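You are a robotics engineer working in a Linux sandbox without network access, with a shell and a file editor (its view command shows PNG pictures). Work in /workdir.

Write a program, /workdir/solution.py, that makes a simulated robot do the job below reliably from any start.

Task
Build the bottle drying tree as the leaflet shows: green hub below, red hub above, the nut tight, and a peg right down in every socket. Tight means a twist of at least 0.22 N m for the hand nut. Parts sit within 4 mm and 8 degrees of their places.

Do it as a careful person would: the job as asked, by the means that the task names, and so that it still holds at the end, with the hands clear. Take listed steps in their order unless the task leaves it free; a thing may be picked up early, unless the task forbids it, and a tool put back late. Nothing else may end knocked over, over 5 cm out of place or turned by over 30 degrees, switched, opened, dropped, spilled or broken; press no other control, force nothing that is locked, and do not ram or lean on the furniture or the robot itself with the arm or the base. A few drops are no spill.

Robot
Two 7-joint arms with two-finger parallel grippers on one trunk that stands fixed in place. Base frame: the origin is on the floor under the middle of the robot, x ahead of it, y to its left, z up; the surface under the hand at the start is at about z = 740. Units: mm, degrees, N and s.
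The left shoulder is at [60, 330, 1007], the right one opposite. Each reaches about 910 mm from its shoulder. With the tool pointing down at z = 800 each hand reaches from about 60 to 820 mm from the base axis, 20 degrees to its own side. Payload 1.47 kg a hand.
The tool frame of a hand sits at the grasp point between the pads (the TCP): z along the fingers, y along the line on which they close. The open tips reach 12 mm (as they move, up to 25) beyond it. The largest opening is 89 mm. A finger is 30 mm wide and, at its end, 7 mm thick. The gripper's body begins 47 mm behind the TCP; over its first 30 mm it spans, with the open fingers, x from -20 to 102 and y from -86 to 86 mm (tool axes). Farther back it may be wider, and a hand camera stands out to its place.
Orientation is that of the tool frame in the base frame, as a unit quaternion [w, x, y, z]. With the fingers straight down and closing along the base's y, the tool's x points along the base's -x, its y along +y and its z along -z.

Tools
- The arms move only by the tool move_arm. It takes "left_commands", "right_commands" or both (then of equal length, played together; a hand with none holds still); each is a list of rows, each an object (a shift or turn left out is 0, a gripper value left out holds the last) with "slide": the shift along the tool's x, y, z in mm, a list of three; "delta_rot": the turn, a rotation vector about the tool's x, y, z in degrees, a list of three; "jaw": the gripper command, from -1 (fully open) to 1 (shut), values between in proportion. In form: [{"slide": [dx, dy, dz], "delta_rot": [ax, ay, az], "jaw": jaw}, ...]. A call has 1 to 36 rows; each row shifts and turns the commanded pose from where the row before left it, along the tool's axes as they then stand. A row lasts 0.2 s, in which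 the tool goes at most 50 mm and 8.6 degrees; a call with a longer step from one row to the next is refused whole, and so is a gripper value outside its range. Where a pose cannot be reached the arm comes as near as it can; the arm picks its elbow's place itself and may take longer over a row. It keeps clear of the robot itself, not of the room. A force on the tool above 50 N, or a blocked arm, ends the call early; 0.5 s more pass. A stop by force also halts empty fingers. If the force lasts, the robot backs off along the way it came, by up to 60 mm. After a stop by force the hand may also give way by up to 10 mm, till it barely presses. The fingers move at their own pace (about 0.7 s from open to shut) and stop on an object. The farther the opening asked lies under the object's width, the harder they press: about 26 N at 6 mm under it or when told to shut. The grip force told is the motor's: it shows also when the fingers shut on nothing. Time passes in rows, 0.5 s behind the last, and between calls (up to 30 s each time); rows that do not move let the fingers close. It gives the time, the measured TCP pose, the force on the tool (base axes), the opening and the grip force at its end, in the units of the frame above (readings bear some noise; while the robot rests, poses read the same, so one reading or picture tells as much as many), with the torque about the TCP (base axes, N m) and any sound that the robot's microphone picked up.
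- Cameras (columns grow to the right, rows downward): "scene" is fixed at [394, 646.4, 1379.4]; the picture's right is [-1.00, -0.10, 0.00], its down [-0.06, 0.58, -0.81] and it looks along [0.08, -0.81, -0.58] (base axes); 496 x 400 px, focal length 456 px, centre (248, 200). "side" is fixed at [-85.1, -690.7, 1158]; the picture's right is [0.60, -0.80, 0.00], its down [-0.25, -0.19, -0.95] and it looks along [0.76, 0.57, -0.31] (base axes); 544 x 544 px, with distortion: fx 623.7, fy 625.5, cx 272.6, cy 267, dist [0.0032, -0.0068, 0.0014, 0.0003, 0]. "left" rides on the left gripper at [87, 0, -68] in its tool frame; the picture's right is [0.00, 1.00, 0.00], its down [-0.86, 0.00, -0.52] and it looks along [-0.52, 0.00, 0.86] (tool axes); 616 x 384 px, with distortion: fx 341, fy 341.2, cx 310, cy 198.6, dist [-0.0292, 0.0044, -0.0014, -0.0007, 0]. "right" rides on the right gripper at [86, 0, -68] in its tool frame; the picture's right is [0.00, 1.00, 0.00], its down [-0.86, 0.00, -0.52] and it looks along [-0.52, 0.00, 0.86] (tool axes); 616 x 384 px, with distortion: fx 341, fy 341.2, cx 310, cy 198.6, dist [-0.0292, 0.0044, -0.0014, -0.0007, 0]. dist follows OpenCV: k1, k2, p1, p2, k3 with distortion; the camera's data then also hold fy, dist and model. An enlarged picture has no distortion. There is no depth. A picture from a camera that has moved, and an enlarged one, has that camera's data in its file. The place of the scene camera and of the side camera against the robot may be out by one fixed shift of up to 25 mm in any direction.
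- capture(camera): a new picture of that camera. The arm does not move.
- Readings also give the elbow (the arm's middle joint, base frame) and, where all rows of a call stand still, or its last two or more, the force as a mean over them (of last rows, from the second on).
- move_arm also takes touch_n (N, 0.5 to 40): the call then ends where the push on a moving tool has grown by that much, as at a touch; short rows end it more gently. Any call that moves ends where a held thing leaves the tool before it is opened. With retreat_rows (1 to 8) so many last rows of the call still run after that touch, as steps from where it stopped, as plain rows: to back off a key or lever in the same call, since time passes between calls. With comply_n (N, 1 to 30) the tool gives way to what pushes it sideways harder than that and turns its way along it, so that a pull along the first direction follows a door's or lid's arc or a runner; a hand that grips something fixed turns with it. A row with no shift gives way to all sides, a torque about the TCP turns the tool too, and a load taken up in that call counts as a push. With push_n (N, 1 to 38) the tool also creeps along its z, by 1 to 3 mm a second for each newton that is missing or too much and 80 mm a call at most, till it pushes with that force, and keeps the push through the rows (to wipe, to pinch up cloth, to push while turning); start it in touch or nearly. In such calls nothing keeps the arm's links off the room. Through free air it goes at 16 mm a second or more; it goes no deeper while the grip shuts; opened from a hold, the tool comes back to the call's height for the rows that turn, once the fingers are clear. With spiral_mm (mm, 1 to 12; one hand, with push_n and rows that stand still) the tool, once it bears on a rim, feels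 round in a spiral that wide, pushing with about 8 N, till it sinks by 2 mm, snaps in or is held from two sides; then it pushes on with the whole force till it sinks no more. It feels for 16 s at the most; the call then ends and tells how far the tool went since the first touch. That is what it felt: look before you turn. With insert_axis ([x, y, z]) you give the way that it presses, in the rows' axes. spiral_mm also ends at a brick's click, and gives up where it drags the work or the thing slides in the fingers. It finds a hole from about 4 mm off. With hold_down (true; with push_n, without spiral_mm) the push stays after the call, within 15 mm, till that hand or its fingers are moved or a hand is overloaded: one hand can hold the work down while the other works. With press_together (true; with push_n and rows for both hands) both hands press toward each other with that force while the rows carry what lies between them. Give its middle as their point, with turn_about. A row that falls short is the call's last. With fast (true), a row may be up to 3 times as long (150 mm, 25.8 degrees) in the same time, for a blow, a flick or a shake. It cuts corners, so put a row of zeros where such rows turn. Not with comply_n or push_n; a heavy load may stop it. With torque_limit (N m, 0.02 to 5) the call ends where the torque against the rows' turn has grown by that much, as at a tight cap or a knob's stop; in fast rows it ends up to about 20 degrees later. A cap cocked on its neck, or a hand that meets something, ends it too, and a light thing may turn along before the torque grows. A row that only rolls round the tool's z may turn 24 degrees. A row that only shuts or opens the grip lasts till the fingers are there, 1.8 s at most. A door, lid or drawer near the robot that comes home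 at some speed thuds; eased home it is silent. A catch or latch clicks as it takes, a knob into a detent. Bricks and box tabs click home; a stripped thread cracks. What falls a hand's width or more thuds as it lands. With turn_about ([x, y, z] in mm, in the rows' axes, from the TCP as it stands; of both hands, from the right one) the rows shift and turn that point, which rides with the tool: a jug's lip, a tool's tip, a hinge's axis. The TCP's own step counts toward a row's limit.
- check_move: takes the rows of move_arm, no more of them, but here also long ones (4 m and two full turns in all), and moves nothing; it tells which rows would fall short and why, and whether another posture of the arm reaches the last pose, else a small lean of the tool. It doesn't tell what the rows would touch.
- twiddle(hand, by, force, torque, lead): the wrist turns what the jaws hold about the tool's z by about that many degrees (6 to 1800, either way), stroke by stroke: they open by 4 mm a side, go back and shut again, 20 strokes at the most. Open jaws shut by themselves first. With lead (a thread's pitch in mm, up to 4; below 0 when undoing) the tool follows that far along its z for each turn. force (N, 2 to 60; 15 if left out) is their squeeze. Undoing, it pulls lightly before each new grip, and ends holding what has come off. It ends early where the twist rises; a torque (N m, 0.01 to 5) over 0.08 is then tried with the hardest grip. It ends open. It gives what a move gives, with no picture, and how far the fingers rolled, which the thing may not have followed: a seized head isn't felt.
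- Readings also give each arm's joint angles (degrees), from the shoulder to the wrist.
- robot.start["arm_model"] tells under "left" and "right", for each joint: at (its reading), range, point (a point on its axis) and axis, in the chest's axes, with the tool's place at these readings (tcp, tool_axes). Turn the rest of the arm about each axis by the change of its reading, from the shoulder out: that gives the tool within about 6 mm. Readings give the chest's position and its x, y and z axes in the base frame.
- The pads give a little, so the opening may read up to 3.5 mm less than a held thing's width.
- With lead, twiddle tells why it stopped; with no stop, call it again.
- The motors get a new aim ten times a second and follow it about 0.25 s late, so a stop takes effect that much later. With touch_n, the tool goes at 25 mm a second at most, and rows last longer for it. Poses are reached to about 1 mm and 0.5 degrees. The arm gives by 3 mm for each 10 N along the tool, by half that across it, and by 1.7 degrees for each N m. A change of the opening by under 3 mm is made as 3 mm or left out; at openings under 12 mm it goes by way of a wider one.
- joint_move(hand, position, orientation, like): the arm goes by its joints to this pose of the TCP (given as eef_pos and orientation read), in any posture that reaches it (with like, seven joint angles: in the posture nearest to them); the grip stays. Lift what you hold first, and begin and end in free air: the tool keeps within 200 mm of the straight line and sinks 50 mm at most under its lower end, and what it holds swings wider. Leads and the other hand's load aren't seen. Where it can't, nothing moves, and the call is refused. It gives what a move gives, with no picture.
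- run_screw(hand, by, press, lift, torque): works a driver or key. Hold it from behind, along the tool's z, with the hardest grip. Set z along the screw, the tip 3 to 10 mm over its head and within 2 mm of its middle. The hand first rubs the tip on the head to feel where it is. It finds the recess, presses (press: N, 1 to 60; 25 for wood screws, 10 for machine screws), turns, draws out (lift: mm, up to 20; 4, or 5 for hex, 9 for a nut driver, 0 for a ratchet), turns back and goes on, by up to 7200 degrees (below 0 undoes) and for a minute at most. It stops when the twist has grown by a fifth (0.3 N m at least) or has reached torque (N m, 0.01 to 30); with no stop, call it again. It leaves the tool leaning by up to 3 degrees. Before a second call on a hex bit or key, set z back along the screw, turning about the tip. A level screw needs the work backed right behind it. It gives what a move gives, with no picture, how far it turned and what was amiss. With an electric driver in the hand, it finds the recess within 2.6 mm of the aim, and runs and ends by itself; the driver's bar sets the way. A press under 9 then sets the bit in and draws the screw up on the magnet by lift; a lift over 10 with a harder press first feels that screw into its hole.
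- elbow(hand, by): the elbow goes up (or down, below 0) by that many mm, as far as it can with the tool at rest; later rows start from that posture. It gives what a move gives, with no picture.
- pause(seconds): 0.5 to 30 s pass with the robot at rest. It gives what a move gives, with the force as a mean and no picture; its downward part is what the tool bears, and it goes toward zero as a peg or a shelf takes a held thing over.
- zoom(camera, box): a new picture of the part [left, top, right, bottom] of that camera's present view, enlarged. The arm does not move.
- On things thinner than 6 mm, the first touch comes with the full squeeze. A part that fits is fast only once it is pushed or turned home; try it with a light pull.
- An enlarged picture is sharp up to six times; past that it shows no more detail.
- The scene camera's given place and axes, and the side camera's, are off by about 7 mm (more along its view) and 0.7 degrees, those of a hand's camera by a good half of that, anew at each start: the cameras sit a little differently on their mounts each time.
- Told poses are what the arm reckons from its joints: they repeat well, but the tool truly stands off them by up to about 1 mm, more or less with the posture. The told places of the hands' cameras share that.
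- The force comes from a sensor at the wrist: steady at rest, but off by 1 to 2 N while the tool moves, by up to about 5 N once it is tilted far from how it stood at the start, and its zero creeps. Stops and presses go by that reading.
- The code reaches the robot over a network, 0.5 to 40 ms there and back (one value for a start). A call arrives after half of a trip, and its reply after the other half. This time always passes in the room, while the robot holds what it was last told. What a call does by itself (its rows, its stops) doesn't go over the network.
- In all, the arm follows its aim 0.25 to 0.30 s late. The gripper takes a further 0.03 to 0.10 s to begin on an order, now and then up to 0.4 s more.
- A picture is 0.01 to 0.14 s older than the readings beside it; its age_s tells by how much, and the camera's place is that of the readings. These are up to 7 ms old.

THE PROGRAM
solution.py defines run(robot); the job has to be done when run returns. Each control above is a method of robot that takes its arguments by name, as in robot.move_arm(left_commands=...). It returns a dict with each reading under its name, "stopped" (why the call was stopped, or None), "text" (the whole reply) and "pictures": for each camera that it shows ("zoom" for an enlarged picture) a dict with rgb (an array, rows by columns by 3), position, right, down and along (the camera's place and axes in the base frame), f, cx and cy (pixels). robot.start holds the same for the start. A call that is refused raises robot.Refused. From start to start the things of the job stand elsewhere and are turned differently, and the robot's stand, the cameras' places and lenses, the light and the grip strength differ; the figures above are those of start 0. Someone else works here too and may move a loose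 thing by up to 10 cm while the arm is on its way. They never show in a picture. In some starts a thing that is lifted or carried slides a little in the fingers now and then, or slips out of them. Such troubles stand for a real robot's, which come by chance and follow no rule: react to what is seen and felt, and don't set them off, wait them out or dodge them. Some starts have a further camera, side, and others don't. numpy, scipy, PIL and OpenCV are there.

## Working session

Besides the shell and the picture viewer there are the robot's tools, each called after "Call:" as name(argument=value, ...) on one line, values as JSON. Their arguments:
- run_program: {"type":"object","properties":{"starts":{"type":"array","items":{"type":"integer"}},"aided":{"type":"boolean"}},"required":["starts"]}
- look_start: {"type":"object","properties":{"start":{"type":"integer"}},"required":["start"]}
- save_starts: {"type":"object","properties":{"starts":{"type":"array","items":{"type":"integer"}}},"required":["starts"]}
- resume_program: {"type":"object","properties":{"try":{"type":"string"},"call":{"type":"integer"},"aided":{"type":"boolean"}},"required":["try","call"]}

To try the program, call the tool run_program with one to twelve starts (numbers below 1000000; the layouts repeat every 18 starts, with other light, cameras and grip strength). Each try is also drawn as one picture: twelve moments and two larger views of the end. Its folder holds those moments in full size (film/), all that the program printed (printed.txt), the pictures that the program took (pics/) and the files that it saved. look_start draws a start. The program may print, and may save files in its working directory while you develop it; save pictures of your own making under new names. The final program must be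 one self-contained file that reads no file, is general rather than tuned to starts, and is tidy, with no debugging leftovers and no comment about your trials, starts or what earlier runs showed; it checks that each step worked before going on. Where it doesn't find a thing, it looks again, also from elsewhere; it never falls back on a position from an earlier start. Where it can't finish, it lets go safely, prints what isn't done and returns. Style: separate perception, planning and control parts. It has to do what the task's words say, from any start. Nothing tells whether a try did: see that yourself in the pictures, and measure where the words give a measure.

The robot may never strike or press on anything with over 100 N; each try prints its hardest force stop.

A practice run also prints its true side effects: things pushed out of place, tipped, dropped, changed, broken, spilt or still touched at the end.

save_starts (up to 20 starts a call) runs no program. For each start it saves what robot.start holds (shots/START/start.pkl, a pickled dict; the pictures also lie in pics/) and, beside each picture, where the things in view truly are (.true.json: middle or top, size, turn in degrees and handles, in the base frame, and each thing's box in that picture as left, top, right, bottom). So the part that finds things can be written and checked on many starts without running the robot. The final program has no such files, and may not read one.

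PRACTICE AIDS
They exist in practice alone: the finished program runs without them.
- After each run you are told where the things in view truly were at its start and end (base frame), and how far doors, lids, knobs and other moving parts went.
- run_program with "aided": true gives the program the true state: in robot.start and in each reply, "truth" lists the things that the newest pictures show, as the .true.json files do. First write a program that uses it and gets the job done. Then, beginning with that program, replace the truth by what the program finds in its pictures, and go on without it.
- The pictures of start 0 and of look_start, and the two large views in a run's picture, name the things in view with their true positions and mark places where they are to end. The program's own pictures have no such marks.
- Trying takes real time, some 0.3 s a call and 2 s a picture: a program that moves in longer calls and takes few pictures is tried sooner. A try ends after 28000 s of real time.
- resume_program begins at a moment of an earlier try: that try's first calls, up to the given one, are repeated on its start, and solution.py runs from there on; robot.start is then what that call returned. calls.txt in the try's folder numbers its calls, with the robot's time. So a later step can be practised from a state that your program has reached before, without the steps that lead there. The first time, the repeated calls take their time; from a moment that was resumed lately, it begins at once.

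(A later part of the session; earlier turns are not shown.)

View /workdir/runs/023_start82/film.png

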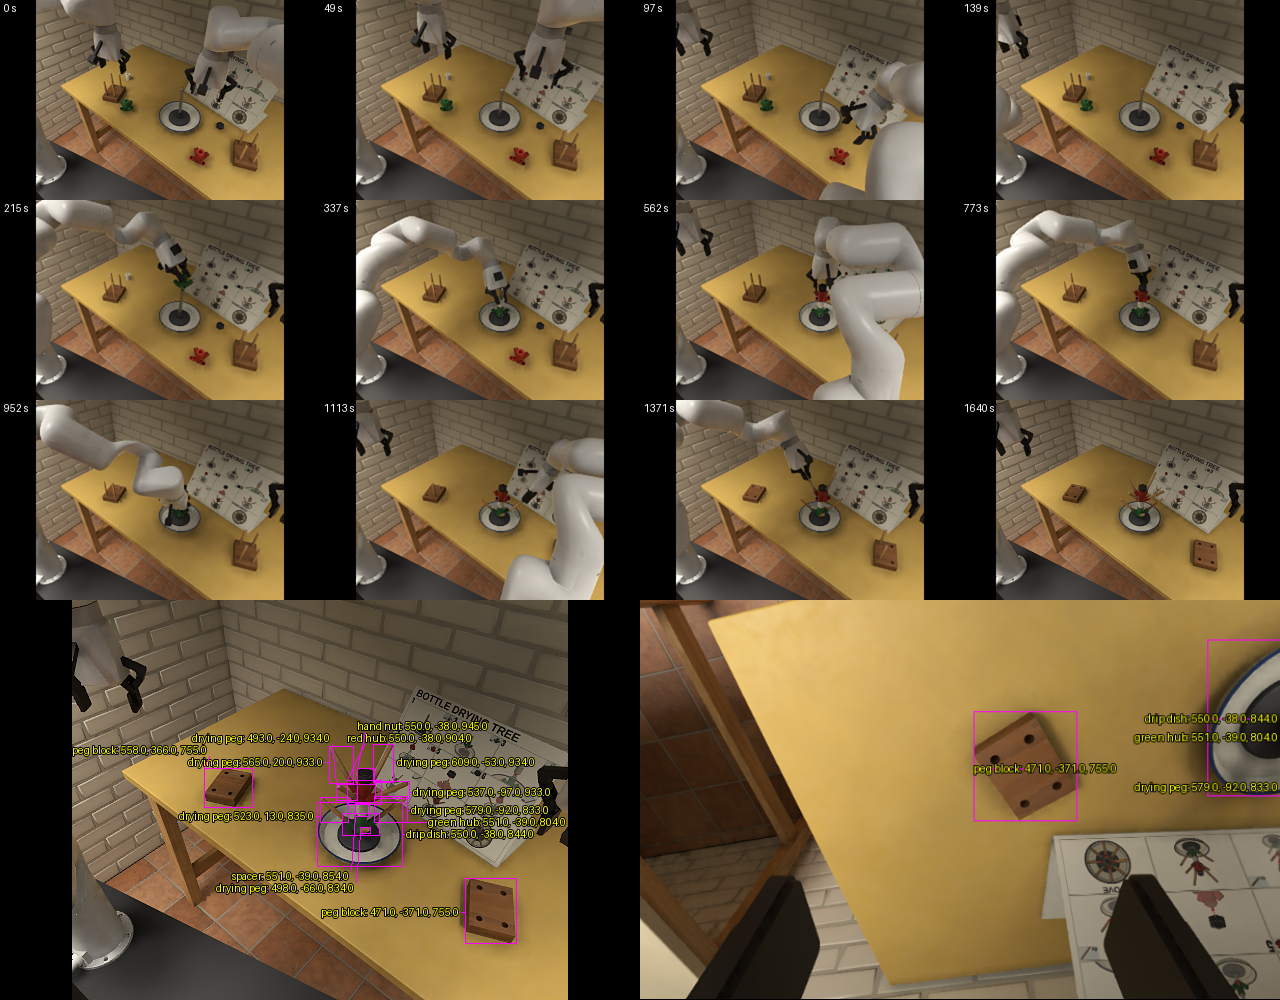

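```bash
cd /workdir && n=$(grep -n "slipped out" runs/023_start87/log.txt | cut -d: -f1); sed -n "$((n-14)),$((n+50))p" runs/023_start87/log.txt | tr -s ' ' | cut -c1-140
```

```text
[691] > inspect_tree 
[695] fit 86 red hub sup 0.94 at [509.43 56.82 873.61] yaw 61.0 op 28.8 d [-0.65 0.22 -0.15 -0. 0. 0.14]
[695] > inspect green hub[510. 56. 774.]
[705] fit 87 green hub sup 0.96 at [510. 56.6 773.77] yaw 61.4 op 28.8 d [ 0.62 -0.09 -0.11 -0.01 0. 0.02]
[709] > pick errand(0.93 left peg[567. 285. 745.] tilt -15 to peg[505. 75. 788.]) 60.00
[713] fit 88 peg sup 0.98 at [566.17 285.82 745.06] yaw 25.9 op 28.8 d [-0.17 0.83 0.06 -0.07 -0.43 -0. ]
[716] fit 89 peg sup 0.95 at [565.94 286.05 745.08] yaw 25.9 op 28.8 d [-0.11 0.31 0.02 0.09 0.09 -0. ]
[719] fit 90 peg sup 0.98 at [565.96 285.87 745.33] yaw 25.9 op 28.8 d [-0.05 -0.17 0.25 0. 0.12 -0. ]
[721] > plug_in left peg[566. 286. 805.] peg[505. 75. 788.]
[723] > take_bearings left peg[495. 104. 822.] green hub[510. 57. 774.]
[731] fit 91 peg sup 0.41 at [ 25.19 0.36 104.71] yaw 179.7 op 11.2 d [ 0.25 -0.17 -0.08 -0.11 -0.07 0. ]
[731] fit 92 peg sup 0.63 at [ 9.22 0.68 130.04] yaw 179.8 op 11.2 d [ 0.27 6.49 -24.73 -17.15 -0.23 0. ]
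[731] fit 93 green hub sup 0.93 at [509.87 56.24 774.18] yaw 61.4 op 11.2 d [-0.38 -0.06 0.41 0. -0. 0.03]
[736] stop: move_arm stopped in row 8 (left hand): the held thing left the tool; the commanded pose is now the measured one
[738] SETBACK the peg slipped out of the fingers
[739] > let_go left peg[500. 89. 806.]
[742] > lose peg[500. 89. 806.]
[742] > survey 
[742] > lose peg[500. 89. 806.]
[752] fit 94 dish sup 0.82 at [509.33 56.46 740.3 ] yaw -28.8 op 88.7 d [-1.77 1.83 0.3 0.01 -0. -0. ]
[753] fit 95 block sup 0.83 at [607.89 307.38 740.15] yaw 85.7 op 88.7 d [ 2.19 4.27 0.15 -0.03 0. -0.2 ]
[759] fit 96 block sup 0.98 at [ 619.72 -257.12 739.7 ] yaw 73.5 op 88.4 d [-2.29 3.79 -0.3 -0.01 -0. -0.04]
[759] > track_down peg[500. 89. 806.]
[759] > lose peg[500. 89. 806.]
[767] > height_in peg[500. 89. 806.] peg[504. 75. 788.] 1.00 0.00
[770] fit 97 peg sup 0.29 at [507.01 65.8 777.53] yaw 106.4 op 88.7 d [ 0.09 0.05 -14.46 -0.64 0.87 0. ]
[770] > height_in peg[500. 89. 806.] peg[493. 67. 888.] 1.00 0.00
[775] fit 98 peg sup 0.27 at [482.54 72.1 901.26] yaw 151.0 op 88.7 d [-0.01 0.01 17.28 0.22 -0.34 -0. ]
[775] > height_in peg[500. 89. 806.] peg[519. 74. 888.] 1.00 0.00
[778] fit 99 peg sup 0.20 at [515.85 68.32 881.06] yaw 61.0 op 88.7 d [ 0. 0.01 -9.87 0.19 0.01 0. ]
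[778] > height_in peg[500. 89. 806.] peg[500. 40. 888.] 1.00 0.00
[781] fit 100 peg sup 0.05 at [500.31 40.16 888.27] yaw -119.0 op 88.7 d [ 0.01 0.04 -0.15 -0.83 0.21 0. ]
[781] > height_in peg[500. 89. 806.] peg[527. 48. 888.] 1.00 0.00
[784] fit 101 peg sup 0.36 at [528.3 46.76 890.46] yaw -29.0 op 88.7 d [ 0.02 0.01 2.81 -0.88 1.35 0. ]
[784] > height_in peg[500. 89. 806.] peg[515. 38. 788.] 1.00 0.00
[790] fit 102 peg sup 0.42 at [514.96 39.02 786.79] yaw -73.5 op 88.7 d [ 0.01 -0.01 -2.01 -0.75 -1.41 0. ]
[795] tumbled 103 peg sup 0.69 at [472.8 86.07 753.06] yaw -9.8 op 88.7 axis [0.19 0.98 0.1 ]
[807] tumbled 104 peg sup 0.91 at [488.98 197.07 779.21] yaw 158.2 op 88.7 axis [-0.18 -0.98 -0.11]
[807] > regain peg[500. 89. 806.] [488.98 197.07 779.21 66.62 93.04 -92.87]
[810] > inspect_tree 
[813] fit 105 red hub sup 0.95 at [509.68 56.72 873.64] yaw 60.9 op 88.7 d [-0.32 -0.22 -0.32 0. 0.01 -0.11]
[813] > inspect green hub[510. 56. 774.]
[821] fit 106 green hub sup 0.85 at [510.16 56.32 774. ] yaw 61.5 op 88.7 d [ 0.42 -0.11 0.12 -0. 0. 0.14]
[825] > pick errand(1.11 left peg[489. 197. 779.] tilt -45 to peg[505. 75. 788.]) 60.00
[830] fit 107 peg sup 0.98 at [466.73 80.08 765.97] yaw 79.3 op 29.5 d [-0. 0.12 0.18 0.04 0.01 0. ]
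[833] fit 108 peg sup 0.93 at [466.81 79.88 765.86] yaw 79.3 op 29.5 d [ 0.05 -0.1 -0.2 -0.01 -0.04 0. ]
[836] fit 109 peg sup 0.98 at [466.71 79.8 765.77] yaw 79.3 op 29.5 d [ 0.06 0.09 -0.11 -0. -0.02 -0. ]
[838] > plug_in left peg[466. 80. 825.] peg[505. 75. 788.]
[841] > take_bearings left peg[496. 104. 822.] green hub[510. 56. 774.]
[847] fit 110 peg sup 0.70 at [82.66 0.17 94.38] yaw 179.9 op 11.2 d [-0.48 -0.27 -0.46 -0.18 -0.09 0. ]
[847] fit 111 peg sup 0.90 at [77.7 0.13 98.73] yaw 179.9 op 11.2 d [-0.51 -0.25 -0.26 -3.39 -0.08 0. ]
[856] feed to 21.0 -> 21.1 F [-0.41 0.27 2.45] off [ 0.29 -0.79 21.11 -0.12 -0.06 0.09] op 11.2
[859] stop: move_arm touch
[860] feed to -8.0 -> 21.0 F [ 0.04 -0.23 -2.15] off [ 0.17 -0.78 21.02 -0.12 -0.06 0.09] op 11.2
[878] feed to 1.0 -> 1.2 F [0.35 0.74 5.24] off [ 0.24 -0.76 1.17 -0.12 -0.06 0.09] op 11.2
[884] stop: move_arm touch
[885] feed to -6.0 -> 0.6 F [1.42 2.19 1.53] off [ 0.1 -0.66 0.62 0.31 -0.34 -0.15] op 11.2
[885] > let_go left peg[505. 76. 789.]
[888] < plug_in 0.62
[888] > height_in peg[505. 75. 788.] peg[505. 75. 788.]
[893] fit 112 peg sup 0.92 at [504.49 75.16 788.64] yaw 154.5 op 29.2 d [ 0.12 0.02 0.31 -0.34 -0.73 -0. ]
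[893] < height_in 0.31
[893] > inspect_tree 
[898] fit 113 red hub sup 0.94 at [509.35 56.85 873.72] yaw 61.0 op 29.2 d [-0.45 0.45 -0.35 -0. 0.01 0.07]
[898] > inspect green hub[510. 56. 774.]
```

```bash
cd /workdir && cat src/40_plan.py
```

```text
# ======================================================================================
# Planning: postures, clearances, routes and paths
# ======================================================================================

EASY_POSTURE = np.array([0, -20, 0, 120, 0, 80, 0.0])
MARGIN = 1.2


class Kinematics:
    """One arm's joints; every method works on many postures at once."""

    def __init__(self, model, chest):
        self.at = np.array(model["at"], float)
        self.points, self.axes = place(chest, model["point"]), unit(rotate(chest, model["axis"]))
        self.tool = chest @ frame(Rotation.from_matrix(np.transpose(model["tool_axes"])).as_matrix(), model["tcp"])
        low, high = np.transpose(model["range"])
        self.low = np.maximum(low + 12, [-140, -100, -130, 28, -150, -70, -180])
        self.high = np.minimum(high - 12, [140, 100, 130, 162, 150, 135, 180])
        self.shoulder = self.points[0]

    def forward(self, joints):
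        """Tool poses, and a point on and the direction of each joint's axis."""
        angles = np.radians(np.atleast_2d(joints) - self.at)[..., None, None]
        axes, origin = np.tile(np.eye(3), (len(angles), 1, 1)), np.zeros((len(angles), 3))
        points, directions = [], []
        for i in range(7):
            points.append(axes @ self.points[i] + origin)
            directions.append(axes @ self.axes[i])
            cross = np.cross(np.eye(3), self.axes[i])
            axes = axes @ (np.eye(3) + np.sin(angles[:, i]) * cross + (1 - np.cos(angles[:, i])) * (cross @ cross))
            origin = points[-1] - axes @ self.points[i]
        return frame(axes, origin) @ self.tool, np.stack(points, 1), np.stack(directions, 1)

    def slopes(self, joints):
        tools, points, directions = self.forward(joints)
        return tools, np.concatenate([np.cross(directions, tools[:, None, :3, 3] - points) / 300, directions], 2)

    def solve(self, targets, joints, rounds=30):
        """Postures near the given ones that reach the targets, and which of them do."""
        joints, active = np.array(joints, float), np.arange(len(targets))
        for _ in range(rounds):
            tools, slopes = self.slopes(joints[active])
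            error = np.c_[(targets[active, :3, 3] - tools[:, :3, 3]) / 300,
                          np.radians(turn_of(targets[active] @ inverse(tools)))]
            short = np.abs(error).max(1) > 1e-3
            active, error, slopes = active[short], error[short], slopes[short]
            if not len(active):
                break
            stiffness = np.swapaxes(slopes, 1, 2) @ slopes + 2e-3 * np.eye(6)
            step = np.degrees(slopes @ np.linalg.solve(stiffness, error[..., None]))[..., 0]
            joints[active] += step * np.minimum(1, 20 / (np.abs(step[:, :6]).max(1, keepdims=True) + 1e-9))
            joints[:, :6] = np.clip(joints[:, :6], self.low[:6], self.high[:6])
        return joints, ~np.isin(np.arange(len(targets)), active)

    def first_guess(self, targets, swivel):
        wrists = place(targets, [0, 0, -250.0]) - self.shoulder
        joints = np.tile(EASY_POSTURE, (len(targets), 1))
        joints[:, 0] = np.sign(self.axes[0, 2]) * np.degrees(np.arctan2(wrists[:, 1], wrists[:, 0])) - swivel
        joints[:, 1:3] = 10, swivel
        tools, _, directions = self.forward(joints)
        rest = inverse(tools) @ targets
        roll = np.degrees(np.arctan2(rest[:, 1, 0] - rest[:, 0, 1], rest[:, 0, 0] + rest[:, 1, 1]))
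        joints[:, 6] = roll * np.sign(np.sum(directions[:, 6] * tools[:, :3, 2], 1))
        return joints

    def strain(self, joints):
        """Grows toward joint limits, a stretched arm, a twisted posture and a wrist on the other arm's side."""
        room = np.minimum(joints - self.low, self.high - joints)
        weakest = np.linalg.svd(self.slopes(joints)[1], compute_uv=False)[:, -1]
        across = np.minimum(0, self.forward(joints)[1][:, 4, 1] / self.shoulder[1])
        return (np.sum(np.maximum(0, 1 - room / 25) ** 2, 1) + 2 * np.maximum(0, 1 - weakest / 0.25) ** 2
                + (joints[:, 2] / 120) ** 2 + (joints[:, 4] / 150) ** 2 + 2 * across ** 2
                + np.where(room.min(1) < 0, np.inf, 0))

    def link_balls(self, joints):
        """Centres of balls along the arm, from the flange to the shoulder, and their radii."""
        tools, points, directions = self.forward(joints)
        wrist, elbow = points[:, 4], points[:, 3]
        forearm = directions[:, 4] * np.sum((elbow - wrist) * directions[:, 4], 1, keepdims=True)
        centres = [place(tools, [0, 0, -200.0]), place(tools, [0, 0, -255.0]), wrist, wrist + 0.2 * forearm,
                   wrist + 0.4 * forearm, wrist + 0.6 * forearm, (wrist + 0.6 * forearm + elbow) / 2, elbow,
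                   (2 * elbow + points[:, 0]) / 3, (elbow + 2 * points[:, 0]) / 3]
        return tools, np.stack(centres, 1), np.array([50, 55, 65, 60, 55, 60, 75, 80, 70, 70.0])


def distances(points, balls):
    """Distances from points (any leading shape) to the nearest of the balls."""
    if not len(balls):
        return np.full(points.shape[:-1], np.inf)
    flat, centres = points.reshape(-1, 3), balls[:, :3]
    squares = np.sum(flat ** 2, 1)[:, None] - 2 * flat @ centres.T + np.sum(centres ** 2, 1)
    return (np.sqrt(np.maximum(squares, 0)) - balls[:, 3]).min(1).reshape(points.shape[:-1])


class Obstacles:
    """What an arm has to keep clear of: balls, planes (normal, offset) and its own foot."""

    def __init__(self, balls, planes=(), foot=np.zeros((0, 4))):
        self.balls, self.planes, self.foot = balls, list(planes), foot

    def above_planes(self, points):
        heights = [points @ normal - offset for normal, offset in self.planes]
        return np.min(heights + [np.full(points.shape[:-1], np.inf)], 0)

    def ball_clearance(self, centres, radii):
        return (np.minimum(distances(centres, self.balls), self.above_planes(centres)) - radii).min(-1)

    def hand_clearance(self, tools, opening):
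        """The hand's distance from everything at each tool pose; it is exact up to 50 mm."""
        boxes, balls = hand_boxes(opening), np.vstack([self.balls, self.foot])
        corners = np.vstack([box.corners() * [1, side, 1] for box in boxes for side in (1, -1)])
        clearance = np.minimum(self.above_planes(place(tools, corners)).min(1), 50.0)
        hopeful = np.flatnonzero(clearance > -5)
        local = place(inverse(tools[hopeful]), balls[:, :3])
        local[..., 1] = np.abs(local[..., 1])
        outside = np.maximum(corners.min(0) - local, local - corners.max(0)).max(2) - balls[:, 3]
        which, near = np.nonzero(outside < 50)
        local = local[which, near]
        gaps = [length(np.maximum(0, np.maximum(box.low - local, local - box.high))) for box in boxes]
        np.minimum.at(clearance, hopeful[which], np.min(gaps, 0) - balls[near, 3])
        return clearance

    def clearance(self, kinematics, joints, opening, load=None):
        """Clearance of arm, hand and load (balls in the tool's frame) in each posture."""
        tools, centres, radii = kinematics.link_balls(joints)
        hand = place(tools, [[0, 0, 0], [90, 0, -85], [0, 0, -100.0]])
        folded = length(hand[:, :, None] - centres[:, None, 4:]).min((1, 2)) - 110
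        gaps = [self.hand_clearance(tools, opening), self.ball_clearance(centres, radii + 10), folded,
                (distances(centres[:, :4], self.foot) - radii[:4]).min(1)]
        if load is not None:
            carried = place(tools, load[:, :3])
            gaps += [self.ball_clearance(carried, load[:, 3]), (distances(carried, self.foot) - load[:, 3]).min(1)]
        return np.min(gaps, 0)


def rate_routes(kinematics, routes, opening, obstacles, load=None, margin=MARGIN):
    """Costs of routes (any array of lists of tool poses) and the posture in which to enter each.

    A route is entered from free air at its first pose, with the load; its last pose is the tightest.
    """
    costs, entries = np.full(routes.shape[:-3], np.inf), np.zeros(routes.shape[:-3] + (7,))
    routes = routes.reshape((-1,) + routes.shape[-3:])
    chosen = np.flatnonzero(length(place(routes, [0, 0, -250.0]) - kinematics.shoulder).max(1) < 735)
    chosen = chosen[obstacles.hand_clearance(routes[chosen, -1], opening) > margin]
    if not len(chosen):
        return costs, entries
    joints = np.vstack([kinematics.first_guess(routes[chosen, -1], swivel) for swivel in (0, -55, 55)])
    chosen = np.tile(chosen, 3)
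    worst = np.zeros(len(chosen))
    for stop in reversed(range(routes.shape[1])):
        joints, reached = kinematics.solve(routes[chosen, stop], joints)
        if stop == routes.shape[1] - 1:
            joints[:, 6] = wrap(joints[:, 6])
        clearance = obstacles.clearance(kinematics, joints, opening, None if stop else load)
        worst = np.maximum(worst, kinematics.strain(joints) + 1.5 * np.maximum(0, 1 - clearance / 15) ** 2)
        keep = reached & np.isfinite(worst) & (clearance > (margin if stop else 5 * margin))
        chosen, joints, worst = chosen[keep], joints[keep], worst[keep]
        if not len(chosen):
            break
    for i in np.argsort(-worst):
        costs.flat[chosen[i]], entries.reshape(-1, 7)[chosen[i]] = worst[i], joints[i]
    return costs, entries


def joint_paths(kinematics, start, goal, opening, obstacles, load=None):
    """Yields lists of postures that lead from start to goal through free air.

    Branches grow from both ends, mostly upward, until two of them can be joined.
    """
    ends = np.array([start, goal])
    end_points = kinematics.forward(ends)[0][:, :3, 3]
    end_gaps = obstacles.clearance(kinematics, ends, opening, load)

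    def clear(joints):
        away = length(kinematics.forward(joints)[0][:, None, :3, 3] - end_points)
        needed = np.minimum(30, (np.minimum(end_gaps, 20) - 3 + 0.12 * away).min(1))
        return obstacles.clearance(kinematics, joints, opening, load) >= needed

    def free(a, b):
        steps = np.linspace(a, b, 5 + int(np.abs((b - a) * [1, 1, 1, 1, 0.7, 0.7, 0.3]).sum() / 3))
        return clear(steps[2::5]).all() and clear(steps).all()

    def shoots(branches, aim):
        stems = [branches[i] for i in random.integers(len(branches), size=20)]
        tips = np.array([stem[-1] for stem in stems])
        sizes = random.choice([0.3, 1.0], (20, 1))
        tips += sizes * (aim - tips) * random.uniform(-0.4, 0.5, (20, 1)).clip(0)
        tools = shift(sizes * random.uniform([-160, -160, -20], [120, 160, 260], (20, 3))) @ kinematics.forward(tips)[0]
        tools[:, 2, 3] = np.minimum(tools[:, 2, 3], TABLE_Z + 450)
        tips = np.clip(kinematics.solve(tools, tips, 10)[0], kinematics.low, kinematics.high)
        return [stem + [tip] for stem, tip, ok in zip(stems, tips, clear(tips)) if ok and free(stem[-1], tip)]

    random, outward, inward = np.random.default_rng(0), [[start]], [[goal]]
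    for _ in range(14):
        pairs = list(itertools.product(outward, inward))
        pairs = [pairs[i] for i in random.permutation(len(pairs))[:60]]
        for out, back in sorted(pairs, key=lambda pair: length(np.diff(pair[0] + pair[1][::-1], axis=0)).sum()):
            if free(out[-1], back[-1]):
                yield out[1:] + back[::-1]
        outward += shoots(outward, goal)
        inward += shoots(inward, start)
```

Call:
run_program(starts=[106,108,109,110,111,112,113,115,117,122,124,129])

```text
start 106: the program ran to its end; ended at 1659 s after 1195 calls; force stops 0; side effects: none; picture: runs/024_start106/film.png
truly, at the start (base frame, mm): drip dish middle [600.0, -30.0, 844.0], turned -89.0 degrees; green hub middle [610.0, 170.0, 770.0], turned 124.0 degrees; red hub middle [460.0, -255.0, 770.0], turned -105.0 degrees; spacer middle [497.0, 218.0, 760.0], turned 79.0 degrees; drying peg middle [732.0, 242.0, 805.0], turned -117.0 degrees; drying peg middle [803.0, 206.0, 805.0], turned -117.0 degrees; drying peg middle [709.0, 198.0, 805.0], turned -117.0 degrees; drying peg middle [780.0, 161.0, 805.0], turned -117.0 degrees; drying peg middle [561.0, -388.0, 805.0], turned -63.0 degrees; drying peg middle [632.0, -351.0, 805.0], turned -63.0 degrees; drying peg middle [584.0, -433.0, 805.0], turned -63.0 degrees; drying peg middle [655.0, -396.0, 805.0], turned -63.0 degrees; hand nut middle [638.0, -220.0, 751.0], turned 62.0 degrees; peg block middle [608.0, -392.0, 755.0], turned -63.0 degrees
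truly, at the end (base frame, mm): drip dish middle [600.0, -30.0, 844.0], turned -89.0 degrees; green hub middle [600.0, -30.0, 804.0], turned 91.0 degrees; red hub middle [600.0, -29.0, 904.0], turned 0.0 degrees; spacer middle [600.0, -29.0, 854.0], turned -179.0 degrees; drying peg middle [599.0, 31.0, 934.0], turned 7.0 degrees; drying peg middle [641.0, 14.0, 834.0], turned -86.0 degrees; drying peg middle [660.0, -29.0, 933.0], turned -112.0 degrees; drying peg middle [558.0, -73.0, 834.0], turned 177.0 degrees; drying peg middle [540.0, -30.0, 934.0], turned 179.0 degrees; drying peg middle [643.0, -72.0, 834.0], turned -175.0 degrees; drying peg middle [600.0, -90.0, 933.0], turned -91.0 degrees; drying peg middle [556.0, 12.0, 834.0], turned -43.0 degrees; hand nut middle [600.0, -30.0, 945.0], turned 37.0 degrees
The nut took a twist of 0.32 N m.
The drying tree is built.

start 108: the program ran to its end; ended at 1668 s after 1249 calls; force stops 0; side effects: none; picture: runs/024_start108/film.png
truly, at the start (base frame, mm): drip dish middle [566.0, -75.0, 844.0], turned 75.0 degrees; green hub middle [377.0, 53.0, 770.0], turned -39.0 degrees; red hub middle [359.0, -238.0, 770.0], turned 151.0 degrees; spacer middle [571.0, 110.0, 760.0], turned -149.0 degrees; drying peg middle [527.0, 261.0, 805.0], turned -88.0 degrees; drying peg middle [606.0, 264.0, 805.0], turned -88.0 degrees; drying peg middle [528.0, 211.0, 805.0], turned -88.0 degrees; drying peg middle [608.0, 214.0, 805.0], turned -88.0 degrees; drying peg middle [412.0, -383.0, 805.0], turned -105.0 degrees; drying peg middle [490.0, -404.0, 805.0], turned -105.0 degrees; drying peg middle [399.0, -432.0, 805.0], turned -105.0 degrees; drying peg middle [477.0, -452.0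, 805.0], turned -105.0 degrees; hand nut middle [502.0, -300.0, 751.0], turned 19.0 degrees; peg block middle [567.0, 238.0, 755.0], turned -88.0 degrees; peg block middle [444.0, -418.0, 755.0], turned -105.0 degrees; leaflet middle [778.0, -366.0, 873.0], turned -108.0 degrees
truly, at the end (base frame, mm): drip dish middle [566.0, -75.0, 844.0], turned 75.0 degrees; green hub middle [566.0, -75.0, 804.0], turned 163.0 degrees; red hub middle [566.0, -75.0, 904.0], turned 75.0 degrees; spacer middle [566.0, -75.0, 854.0], turned 74.0 degrees; drying peg middle [513.0, -104.0, 834.0], turned 46.0 degrees; drying peg middle [619.0, -47.0, 834.0], turned -20.0 degrees; drying peg middle [537.0, -22.0, 833.0], turned 5.0 degrees; drying peg middle [582.0, -16.0, 933.0], turned -79.0 degrees; drying peg middle [551.0, -133.0, 934.0], turned -79.0 degrees; drying peg middle [509.0, -58.0, 934.0], turned -147.0 degrees; drying peg middle [624.0, -92.0, 934.0], turned 140.0 degrees; drying peg middle [593.0, -128.0, 834.0], turned -88.0 degrees; hand nut middle [566.0, -75.0, 945.0], turned 24.0 degrees; peg block middle [444.0, -418.0, 755.0], turned -105.0 degrees
The nut took a twist of 0.33 N m.
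The drying tree is built.

start 109: the program ran to its end; ended at 1789 s after 1312 calls; force stops 0; side effects: none; picture: runs/024_start109/film.png
truly, at the start (base frame, mm): drip dish middle [450.0, -20.0, 844.0], turned -174.0 degrees; green hub middle [399.0, 290.0, 770.0], turned -149.0 degrees; red hub middle [309.0, -245.0, 770.0], turned -4.0 degrees; spacer middle [675.0, 243.0, 760.0], turned 136.0 degrees; drying peg middle [477.0, 214.0, 805.0], turned -83.0 degrees; drying peg middle [557.0, 224.0, 805.0], turned -83.0 degrees; drying peg middle [484.0, 164.0, 805.0], turned -83.0 degrees; drying peg middle [563.0, 175.0, 805.0], turned -83.0 degrees; drying peg middle [454.0, -300.0, 805.0], turned -136.0 degrees; drying peg middle [510.0, -358.0, 805.0], turned -136.0 degrees; drying peg middle [418.0, -335.0, 805.0], turned -136.0 degrees; drying peg middle [474.0, -393.0, 805.0], turned -136.0 degrees; hand nut middle [473.0, -214.0, 751.0], turned -85.0 degrees; peg block middle [520.0, 194.0, 755.0], turned -83.0 degrees; peg block middle [464.0, -347.0, 755.0], turned -136.0 degrees; leaflet middle [713.0, -356.0, 873.0], turned -113.0 degrees
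truly, at the end (base frame, mm): drip dish middle [450.0, -20.0, 844.0], turned -174.0 degrees; green hub middle [450.0, -20.0, 804.0], turned -86.0 degrees; red hub middle [450.0, -20.0, 904.0], turned 94.0 degrees; spacer middle [450.0, -20.0, 854.0], turned -84.0 degrees; drying peg middle [446.0, 40.0, 934.0], turned -59.0 degrees; drying peg middle [411.0, -66.0, 833.0], turned -61.0 degrees; drying peg middle [488.0, 26.0, 834.0], turned -48.0 degrees; drying peg middle [390.0, -24.0, 934.0], turned 53.0 degrees; drying peg middle [455.0, -79.0, 934.0], turned -153.0 degrees; drying peg middle [510.0, -15.0, 934.0], turned 158.0 degrees; drying peg middle [495.0, -59.0, 834.0], turned -89.0 degrees; drying peg middle [403.0, 20.0, 833.0], turned -108.0 degrees; hand nut middle [450.0, -20.0, 945.0], turned -139.0 degrees; peg block middle [464.0, -347.0, 755.0], turned -136.0 degrees
Setback with the spacer on the post: the spacer did not go on the post
The nut took a twist of 0.32 N m.
The drying tree is built.

start 110: the program ran to its end; ended at 1701 s after 1242 calls; force stops 0; side effects: none; picture: runs/024_start110/film.png
truly, at the start (base frame, mm): drip dish middle [619.0, 53.0, 844.0], turned -80.0 degrees; green hub middle [443.0, 202.0, 770.0], turned -20.0 degrees; red hub middle [519.0, -156.0, 770.0], turned -98.0 degrees; spacer middle [653.0, 360.0, 760.0], turned -88.0 degrees; drying peg middle [424.0, 369.0, 805.0], turned -60.0 degrees; drying peg middle [493.0, 410.0, 805.0], turned -60.0 degrees; drying peg middle [450.0, 326.0, 805.0], turned -60.0 degrees; drying peg middle [518.0, 367.0, 805.0], turned -60.0 degrees; drying peg middle [526.0, -268.0, 805.0], turned -82.0 degrees; drying peg middle [605.0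, -256.0, 805.0], turned -82.0 degrees; drying peg middle [533.0, -317.0, 805.0], turned -82.0 degrees; drying peg middle [612.0, -306.0, 805.0], turned -82.0 degrees; hand nut middle [777.0, -139.0, 751.0], turned -145.0 degrees; peg block middle [471.0, 368.0, 755.0], turned -60.0 degrees; peg block middle [569.0, -287.0, 755.0], turned -82.0 degrees
truly, at the end (base frame, mm): drip dish middle [619.0, 53.0, 844.0], turned -80.0 degrees; green hub middle [619.0, 53.0, 804.0], turned -79.0 degrees; red hub middle [619.0, 53.0, 904.0], turned 10.0 degrees; spacer middle [619.0, 53.0, 854.0], turned -170.0 degrees; drying peg middle [569.0, 87.0, 833.0], turned -83.0 degrees; drying peg middle [678.0, 64.0, 934.0], turned 11.0 degrees; drying peg middle [653.0, 102.0, 834.0], turned 7.0 degrees; drying peg middle [608.0, 113.0, 933.0], turned -31.0 degrees; drying peg middle [585.0, 3.0, 833.0], turned 169.0 degrees; drying peg middle [560.0, 43.0, 934.0], turned 142.0 degrees; drying peg middle [630.0, -6.0, 933.0], turned -107.0 degrees; drying peg middle [668.0, 19.0, 834.0], turned -167.0 degrees; hand nut middle [619.0, 53.0, 945.0], turned -131.0 degrees; peg block middle [471.0, 368.0, 755.0], turned -59.0 degrees
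The nut took a twist of 0.31 N m.
The drying tree is built.

start 111: the program ran to its end; ended at 1981 s after 1429 calls; force stops 0; side effects: none; picture: runs/024_start111/film.png
truly, at the start (base frame, mm): drip dish middle [600.0, 21.0, 844.0], turned -91.0 degrees; green hub middle [438.0, 209.0, 770.0], turned -49.0 degrees; red hub middle [530.0, -159.0, 770.0], turned -3.0 degrees; spacer middle [730.0, 233.0, 760.0], turned -165.0 degrees; drying peg middle [488.0, 360.0, 805.0], turned -103.0 degrees; drying peg middle [566.0, 343.0, 805.0], turned -103.0 degrees; drying peg middle [477.0, 312.0, 805.0], turned -103.0 degrees; drying peg middle [556.0, 294.0, 805.0], turned -103.0 degrees; drying peg middle [586.0, -307.0, 805.0], turned -99.0 degrees; drying peg middle [665.0, -320.0, 805.0], turned -99.0 degrees; drying peg middle [578.0, -356.0, 805.0], turned -99.0 degrees; drying peg middle [657.0, -369.0, 805.0], turned -99.0 degrees; hand nut middle [667.0, -131.0, 751.0], turned -11.0 degrees; peg block middle [522.0, 327.0, 755.0], turned -103.0 degrees; peg block middle [621.0, -338.0, 755.0], turned -99.0 degrees
truly, at the end (base frame, mm): drip dish middle [600.0, 22.0, 844.0], turned -91.0 degrees; green hub middle [599.0, 21.0, 804.0], turned 89.0 degrees; red hub middle [600.0, 22.0, 904.0], turned 88.0 degrees; spacer middle [600.0, 21.0, 854.0], turned -89.0 degrees; drying peg middle [602.0, 83.0, 933.0], turned -120.0 degrees; drying peg middle [660.0, 21.0, 934.0], turned -27.0 degrees; drying peg middle [557.0, 65.0, 833.0], turned -47.0 degrees; drying peg middle [643.0, 63.0, 834.0], turned 18.0 degrees; drying peg middle [641.0, -22.0, 834.0], turned 134.0 degrees; drying peg middle [597.0, -37.0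, 934.0], turned -138.0 degrees; drying peg middle [556.0, -20.0, 833.0], turned -88.0 degrees; drying peg middle [540.0, 24.0, 934.0], turned 50.0 degrees; hand nut middle [600.0, 22.0, 945.0], turned -23.0 degrees; peg block middle [522.0, 327.0, 755.0], turned -103.0 degrees
Setback with the spacer on the post: the spacer is not where it was
The nut took a twist of 0.33 N m.
Setback with peg 2 in the red hub: the right arm was stopped: stopped (right hand): the held thing left the tool; the commanded pose is now the measured one
The drying tree is built.

start 112: the program ran to its end; ended at 2140 s after 1472 calls; force stops 0; side effects: none; picture: runs/024_start112/film.png
truly, at the start (base frame, mm): drip dish middle [651.0, 77.0, 844.0], turned 1.0 degrees; green hub middle [468.0, 130.0, 770.0], turned 17.0 degrees; red hub middle [562.0, -161.0, 770.0], turned 3.0 degrees; spacer middle [587.0, 248.0, 760.0], turned 103.0 degrees; drying peg middle [576.0, 379.0, 805.0], turned -95.0 degrees; drying peg middle [656.0, 372.0, 805.0], turned -95.0 degrees; drying peg middle [571.0, 329.0, 805.0], turned -95.0 degrees; drying peg middle [651.0, 322.0, 805.0], turned -95.0 degrees; drying peg middle [615.0, -256.0, 805.0], turned -75.0 degrees; drying peg middle [692.0, -236.0, 805.0], turned -75.0 degrees; drying peg middle [627.0, -305.0, 805.0], turned -75.0 degrees; drying peg middle [705.0, -285.0, 805.0], turned -75.0 degrees; hand nut middle [656.0, -92.0, 751.0], turned 123.0 degrees; peg block middle [613.0, 351.0, 755.0], turned -95.0 degrees
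truly, at the end (base frame, mm): drip dish middle [651.0, 77.0, 844.0], turned 1.0 degrees; green hub middle [652.0, 78.0, 804.0], turned -179.0 degrees; red hub middle [651.0, 78.0, 904.0], turned -179.0 degrees; spacer middle [651.0, 77.0, 854.0], turned 4.0 degrees; drying peg middle [710.0, 79.0, 934.0], turned -25.0 degrees; drying peg middle [650.0, 139.0, 933.0], turned -131.0 degrees; drying peg middle [608.0, 120.0, 833.0], turned 4.0 degrees; drying peg middle [694.0, 121.0, 834.0], turned -3.0 degrees; drying peg middle [609.0, 34.0, 833.0], turned 174.0 degrees; drying peg middle [652.0, 17.0, 933.0], turned -41.0 degrees; drying peg middle [591.0, 77.0, 934.0], turned -31.0 degrees; drying peg middle [695.0, 36.0, 833.0], turned -93.0 degrees; hand nut middle [651.0, 77.0, 945.0], turned 103.0 degrees
Setback with the spacer on the post: the left arm was stopped: stopped (left hand): the held thing left the tool; the commanded pose is now the measured one
Setback with the spacer on the post: stopped in row 8 (left hand): the held thing left the tool; the commanded pose is now the measured one
The nut took a twist of 0.31 N m.
The drying tree is built.

start 113: the program ran to its end; ended at 1979 s after 1423 calls; force stops 0; side effects: none; picture: runs/024_start113/film.png
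truly, at the start (base frame, mm): drip dish middle [595.0, -83.0, 844.0], turned 31.0 degrees; green hub middle [393.0, 35.0, 770.0], turned -40.0 degrees; red hub middle [474.0, -302.0, 770.0], turned 76.0 degrees; spacer middle [443.0, 212.0, 760.0], turned 66.0 degrees; drying peg middle [580.0, 189.0, 805.0], turned -99.0 degrees; drying peg middle [659.0, 177.0, 805.0], turned -99.0 degrees; drying peg middle [572.0, 140.0, 805.0], turned -99.0 degrees; drying peg middle [651.0, 127.0, 805.0], turned -99.0 degrees; drying peg middle [552.0, -473.0, 805.0], turned -110.0 degrees; drying peg middle [628.0, -501.0, 805.0], turned -110.0 degrees; drying peg middle [535.0, -520.0, 805.0], turned -110.0 degrees; drying peg middle [611.0, -548.0, 805.0], turned -110.0 degrees; hand nut middle [581.0, -334.0, 751.0], turned 119.0 degrees; peg block middle [581.0, -511.0, 755.0], turned -110.0 degrees
truly, at the end (base frame, mm): drip dish middle [595.0, -83.0, 844.0], turned 31.0 degrees; green hub middle [595.0, -82.0, 804.0], turned -59.0 degrees; red hub middle [595.0, -83.0, 904.0], turned 122.0 degrees; spacer middle [595.0, -83.0, 854.0], turned -146.0 degrees; drying peg middle [646.0, -51.0, 933.0], turned 164.0 degrees; drying peg middle [563.0, -32.0, 934.0], turned 95.0 degrees; drying peg middle [536.0, -67.0, 833.0], turned 54.0 degrees; drying peg middle [610.0, -24.0, 833.0], turned -114.0 degrees; drying peg middle [544.0, -115.0, 934.0], turned -178.0 degrees; drying peg middle [654.0, -97.0, 833.0], turned 53.0 degrees; drying peg middle [580.0, -141.0, 834.0], turned -154.0 degrees; drying peg middle [626.0, -133.0, 934.0], turned -141.0 degrees; hand nut middle [595.0, -83.0, 945.0], turned 129.0 degrees
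Setback with the red hub on the post: stopped in row 7 (right hand): the held thing left the tool; the commanded pose is now the measured one
The nut took a twist of 0.31 N m.
Setback with peg 4 in the red hub: the right arm was stopped: stopped (right hand): the held thing left the tool; the commanded pose is now the measured one
The drying tree is built.

start 115: the program ran to its end; ended at 1546 s after 1133 calls; force stops 0; side effects: none; picture: runs/024_start115/film.png
truly, at the start (base frame, mm): drip dish middle [381.0, 20.0, 844.0], turned 88.0 degrees; green hub middle [422.0, 256.0, 770.0], turned -131.0 degrees; red hub middle [434.0, -247.0, 770.0], turned -156.0 degrees; spacer middle [608.0, -24.0, 760.0], turned 108.0 degrees; drying peg middle [523.0, 252.0, 805.0], turned -79.0 degrees; drying peg middle [602.0, 267.0, 805.0], turned -79.0 degrees; drying peg middle [533.0, 203.0, 805.0], turned -79.0 degrees; drying peg middle [611.0, 218.0, 805.0], turned -79.0 degrees; drying peg middle [469.0, -399.0, 805.0], turned -87.0 degrees; drying peg middle [549.0, -395.0, 805.0], turned -87.0 degrees; drying peg middle [471.0, -449.0, 805.0], turned -87.0 degrees; drying peg middle [551.0, -445.0, 805.0], turned -87.0 degrees; hand nut middle [544.0, -267.0, 751.0], turned 155.0 degrees; leaflet middle [748.0, -370.0, 873.0], turned -110.0 degrees; peg block middle [510.0, -422.0, 755.0], turned -87.0 degrees; peg block middle [567.0, 235.0, 755.0], turned -79.0 degrees
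truly, at the end (base frame, mm): drip dish middle [381.0, 20.0, 844.0], turned 88.0 degrees; green hub middle [381.0, 20.0, 804.0], turned -2.0 degrees; red hub middle [381.0, 20.0, 904.0], turned -92.0 degrees; spacer middle [381.0, 20.0, 854.0], turned 175.0 degrees; drying peg middle [426.0, 61.0, 833.0], turned -54.0 degrees; drying peg middle [337.0, -20.0, 834.0], turned -86.0 degrees; drying peg middle [384.0, 80.0, 934.0], turned 5.0 degrees; drying peg middle [440.0, 18.0, 934.0], turned 24.0 degrees; drying peg middle [321.0, 23.0, 934.0], turned -115.0 degrees; drying peg middle [422.0, -24.0, 834.0], turned -96.0 degrees; drying peg middle [341.0, 64.0, 834.0], turned -73.0 degrees; drying peg middle [378.0, -40.0, 933.0], turned 61.0 degrees; hand nut middle [381.0, 20.0, 945.0], turned 157.0 degrees; peg block middle [510.0, -422.0, 755.0], turned -87.0 degrees
The nut took a twist of 0.31 N m.
The drying tree is built.

start 117: the program ran to its end; ended at 1795 s after 1288 calls; force stops 0; side effects: none; picture: runs/024_start117/film.png
truly, at the start (base frame, mm): drip dish middle [639.0, 80.0, 844.0], turned -94.0 degrees; green hub middle [421.0, -108.0, 770.0], turned 22.0 degrees; red hub middle [537.0, -300.0, 770.0], turned -16.0 degrees; spacer middle [539.0, 412.0, 760.0], turned -153.0 degrees; drying peg middle [370.0, 250.0, 805.0], turned -59.0 degrees; drying peg middle [439.0, 291.0, 805.0], turned -59.0 degrees; drying peg middle [396.0, 207.0, 805.0], turned -59.0 degrees; drying peg middle [465.0, 248.0, 805.0], turned -59.0 degrees; drying peg middle [604.0, -413.0, 805.0], turned -88.0 degrees; drying peg middle [684.0, -410.0, 805.0], turned -88.0 degrees; drying peg middle [606.0, -463.0, 805.0], turned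 -88.0 degrees; drying peg middle [686.0, -460.0, 805.0], turned -88.0 degrees; hand nut middle [747.0, -260.0, 751.0], turned 177.0 degrees; peg block middle [417.0, 249.0, 755.0], turned -59.0 degrees
truly, at the end (base frame, mm): drip dish middle [639.0, 80.0, 844.0], turned -95.0 degrees; green hub middle [639.0, 79.0, 804.0], turned 86.0 degrees; red hub middle [639.0, 79.0, 904.0], turned 84.0 degrees; spacer middle [639.0, 79.0, 854.0], turned 175.0 degrees; drying peg middle [685.0, 118.0, 833.0], turned 138.0 degrees; drying peg middle [697.0, 74.0, 935.0], turned 61.0 degrees; drying peg middle [599.0, 125.0, 833.0], turned -49.0 degrees; drying peg middle [643.0, 139.0, 934.0], turned -47.0 degrees; drying peg middle [679.0, 34.0, 833.0], turned -162.0 degrees; drying peg middle [633.0, 20.0, 934.0], turned 167.0 degrees; drying peg middle [593.0, 40.0, 834.0], turned 171.0 degrees; drying peg middle [579.0, 85.0, 934.0], turned -33.0 degrees; hand nut middle [639.0, 80.0, 945.0], turned -89.0 degrees; peg block middle [417.0, 249.0, 755.0], turned -59.0 degrees
The nut took a twist of 0.32 N m.
The drying tree is built.

start 122: the program ran to its end; ended at 1688 s after 1215 calls; force stops 0; side effects: none; picture: runs/024_start122/film.png
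truly, at the start (base frame, mm): drip dish middle [523.0, 132.0, 844.0], turned -78.0 degrees; green hub middle [337.0, 170.0, 770.0], turned -177.0 degrees; red hub middle [429.0, -61.0, 770.0], turned 14.0 degrees; spacer middle [430.0, 293.0, 760.0], turned 4.0 degrees; drying peg middle [465.0, 461.0, 805.0], turned -54.0 degrees; drying peg middle [529.0, 508.0, 805.0], turned -54.0 degrees; drying peg middle [495.0, 420.0, 805.0], turned -54.0 degrees; drying peg middle [559.0, 468.0, 805.0], turned -54.0 degrees; drying peg middle [499.0, -168.0, 805.0], turned -91.0 degrees; drying peg middle [579.0, -170.0, 805.0], turned -91.0 degrees; drying peg middle [498.0, -218.0, 805.0], turned -91.0 degrees; drying peg middle [578.0, -220.0, 805.0], turned -91.0 degrees; hand nut middle [691.0, -82.0, 751.0], turned -89.0 degrees; peg block middle [512.0, 464.0, 755.0], turned -54.0 degrees
truly, at the end (base frame, mm): drip dish middle [523.0, 132.0, 844.0], turned -78.0 degrees; green hub middle [523.0, 132.0, 804.0], turned -167.0 degrees; red hub middle [523.0, 131.0, 904.0], turned 12.0 degrees; spacer middle [522.0, 132.0, 854.0], turned -78.0 degrees; drying peg middle [490.0, 81.0, 833.0], turned -171.0 degrees; drying peg middle [581.0, 144.0, 933.0], turned 13.0 degrees; drying peg middle [555.0, 183.0, 833.0], turned -55.0 degrees; drying peg middle [511.0, 190.0, 933.0], turned -51.0 degrees; drying peg middle [534.0, 72.0, 934.0], turned -145.0 degrees; drying peg middle [573.0, 99.0, 834.0], turned 148.0 degrees; drying peg middle [464.0, 118.0, 933.0], turned 144.0 degrees; drying peg middle [472.0, 164.0, 833.0], turned -115.0 degrees; hand nut middle [523.0, 131.0, 945.0], turned -130.0 degrees; peg block middle [512.0, 464.0, 755.0], turned -54.0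 degrees
The nut took a twist of 0.31 N m.
The drying tree is built.

start 124: the program ran to its end; ended at 1740 s after 1218 calls; force stops 0; side effects: none; picture: runs/024_start124/film.png
truly, at the start (base frame, mm): drip dish middle [600.0, -30.0, 844.0], turned -89.0 degrees; green hub middle [610.0, 170.0, 770.0], turned 124.0 degrees; red hub middle [460.0, -255.0, 770.0], turned -105.0 degrees; spacer middle [497.0, 218.0, 760.0], turned 79.0 degrees; drying peg middle [732.0, 242.0, 805.0], turned -117.0 degrees; drying peg middle [803.0, 206.0, 805.0], turned -117.0 degrees; drying peg middle [709.0, 198.0, 805.0], turned -117.0 degrees; drying peg middle [780.0, 161.0, 805.0], turned -117.0 degrees; drying peg middle [561.0, -388.0, 805.0], turned -63.0 degrees; drying peg middle [632.0, -351.0, 805.0], turned -63.0 degrees; drying peg middle [584.0, -433.0, 805.0], turned -63.0 degrees; drying peg middle [655.0, -396.0, 805.0], turned -63.0 degrees; hand nut middle [638.0, -220.0, 751.0], turned 62.0 degrees; peg block middle [608.0, -392.0, 755.0], turned -63.0 degrees; peg block middle [756.0, 202.0, 755.0], turned -117.0 degrees
truly, at the end (base frame, mm): drip dish middle [599.0, -30.0, 844.0], turned -89.0 degrees; green hub middle [600.0, -29.0, 804.0], turned 91.0 degrees; red hub middle [600.0, -30.0, 904.0], turned 0.0 degrees; spacer middle [600.0, -30.0, 854.0], turned -179.0 degrees; drying peg middle [539.0, -30.0, 933.0], turned 154.0 degrees; drying peg middle [641.0, 14.0, 833.0], turned -84.0 degrees; drying peg middle [659.0, -29.0, 934.0], turned -113.0 degrees; drying peg middle [599.0, 30.0, 934.0], turned -22.0 degrees; drying peg middle [599.0, -89.0, 935.0], turned -93.0 degrees; drying peg middle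 [643.0, -71.0, 834.0], turned -176.0 degrees; drying peg middle [558.0, -73.0, 834.0], turned 176.0 degrees; drying peg middle [556.0, 12.0, 833.0], turned -44.0 degrees; hand nut middle [599.0, -30.0, 945.0], turned 38.0 degrees
Setback with the green hub on the post: the green hub is not where it was
The nut took a twist of 0.32 N m.
The drying tree is built.

start 129: the program ran to its end; ended at 1905 s after 1415 calls; force stops 0; side effects: none; picture: runs/024_start129/film.png
truly, at the start (base frame, mm): drip dish middle [600.0, 21.0, 844.0], turned -91.0 degrees; green hub middle [438.0, 209.0, 770.0], turned -49.0 degrees; red hub middle [530.0, -159.0, 770.0], turned -3.0 degrees; spacer middle [730.0, 233.0, 760.0], turned -165.0 degrees; drying peg middle [488.0, 360.0, 805.0], turned -103.0 degrees; drying peg middle [566.0, 343.0, 805.0], turned -103.0 degrees; drying peg middle [477.0, 312.0, 805.0], turned -103.0 degrees; drying peg middle [556.0, 294.0, 805.0], turned -103.0 degrees; drying peg middle [586.0, -307.0, 805.0], turned -99.0 degrees; drying peg middle [665.0, -320.0, 805.0], turned -99.0 degrees; drying peg middle [578.0, -356.0, 805.0], turned -99.0 degrees; drying peg middle [657.0, -369.0, 805.0], turned -99.0 degrees; hand nut middle [667.0, -131.0, 751.0], turned -11.0 degrees; peg block middle [621.0, -338.0, 755.0], turned -99.0 degrees
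truly, at the end (base frame, mm): drip dish middle [600.0, 21.0, 844.0], turned -91.0 degrees; green hub middle [599.0, 22.0, 804.0], turned 88.0 degrees; red hub middle [600.0, 22.0, 904.0], turned 88.0 degrees; spacer middle [600.0, 22.0, 854.0], turned -179.0 degrees; drying peg middle [601.0, 82.0, 934.0], turned -120.0 degrees; drying peg middle [660.0, 20.0, 933.0], turned -39.0 degrees; drying peg middle [558.0, 66.0, 833.0], turned -47.0 degrees; drying peg middle [644.0, 63.0, 833.0], turned 18.0 degrees; drying peg middle [641.0, -22.0, 834.0], turned 133.0 degrees; drying peg middle [540.0, 25.0, 934.0], turned -28.0 degrees; drying peg middle [556.0, -20.0, 834.0], turned -80.0 degrees; drying peg middle [597.0, -38.0, 934.0], turned -93.0 degrees; hand nut middle [600.0, 21.0, 945.0], turned -25.0 degrees; peg block middle [522.0, 327.0, 755.0], turned -103.0 degrees
The nut took a twist of 0.29 N m.
The drying tree is built.
```

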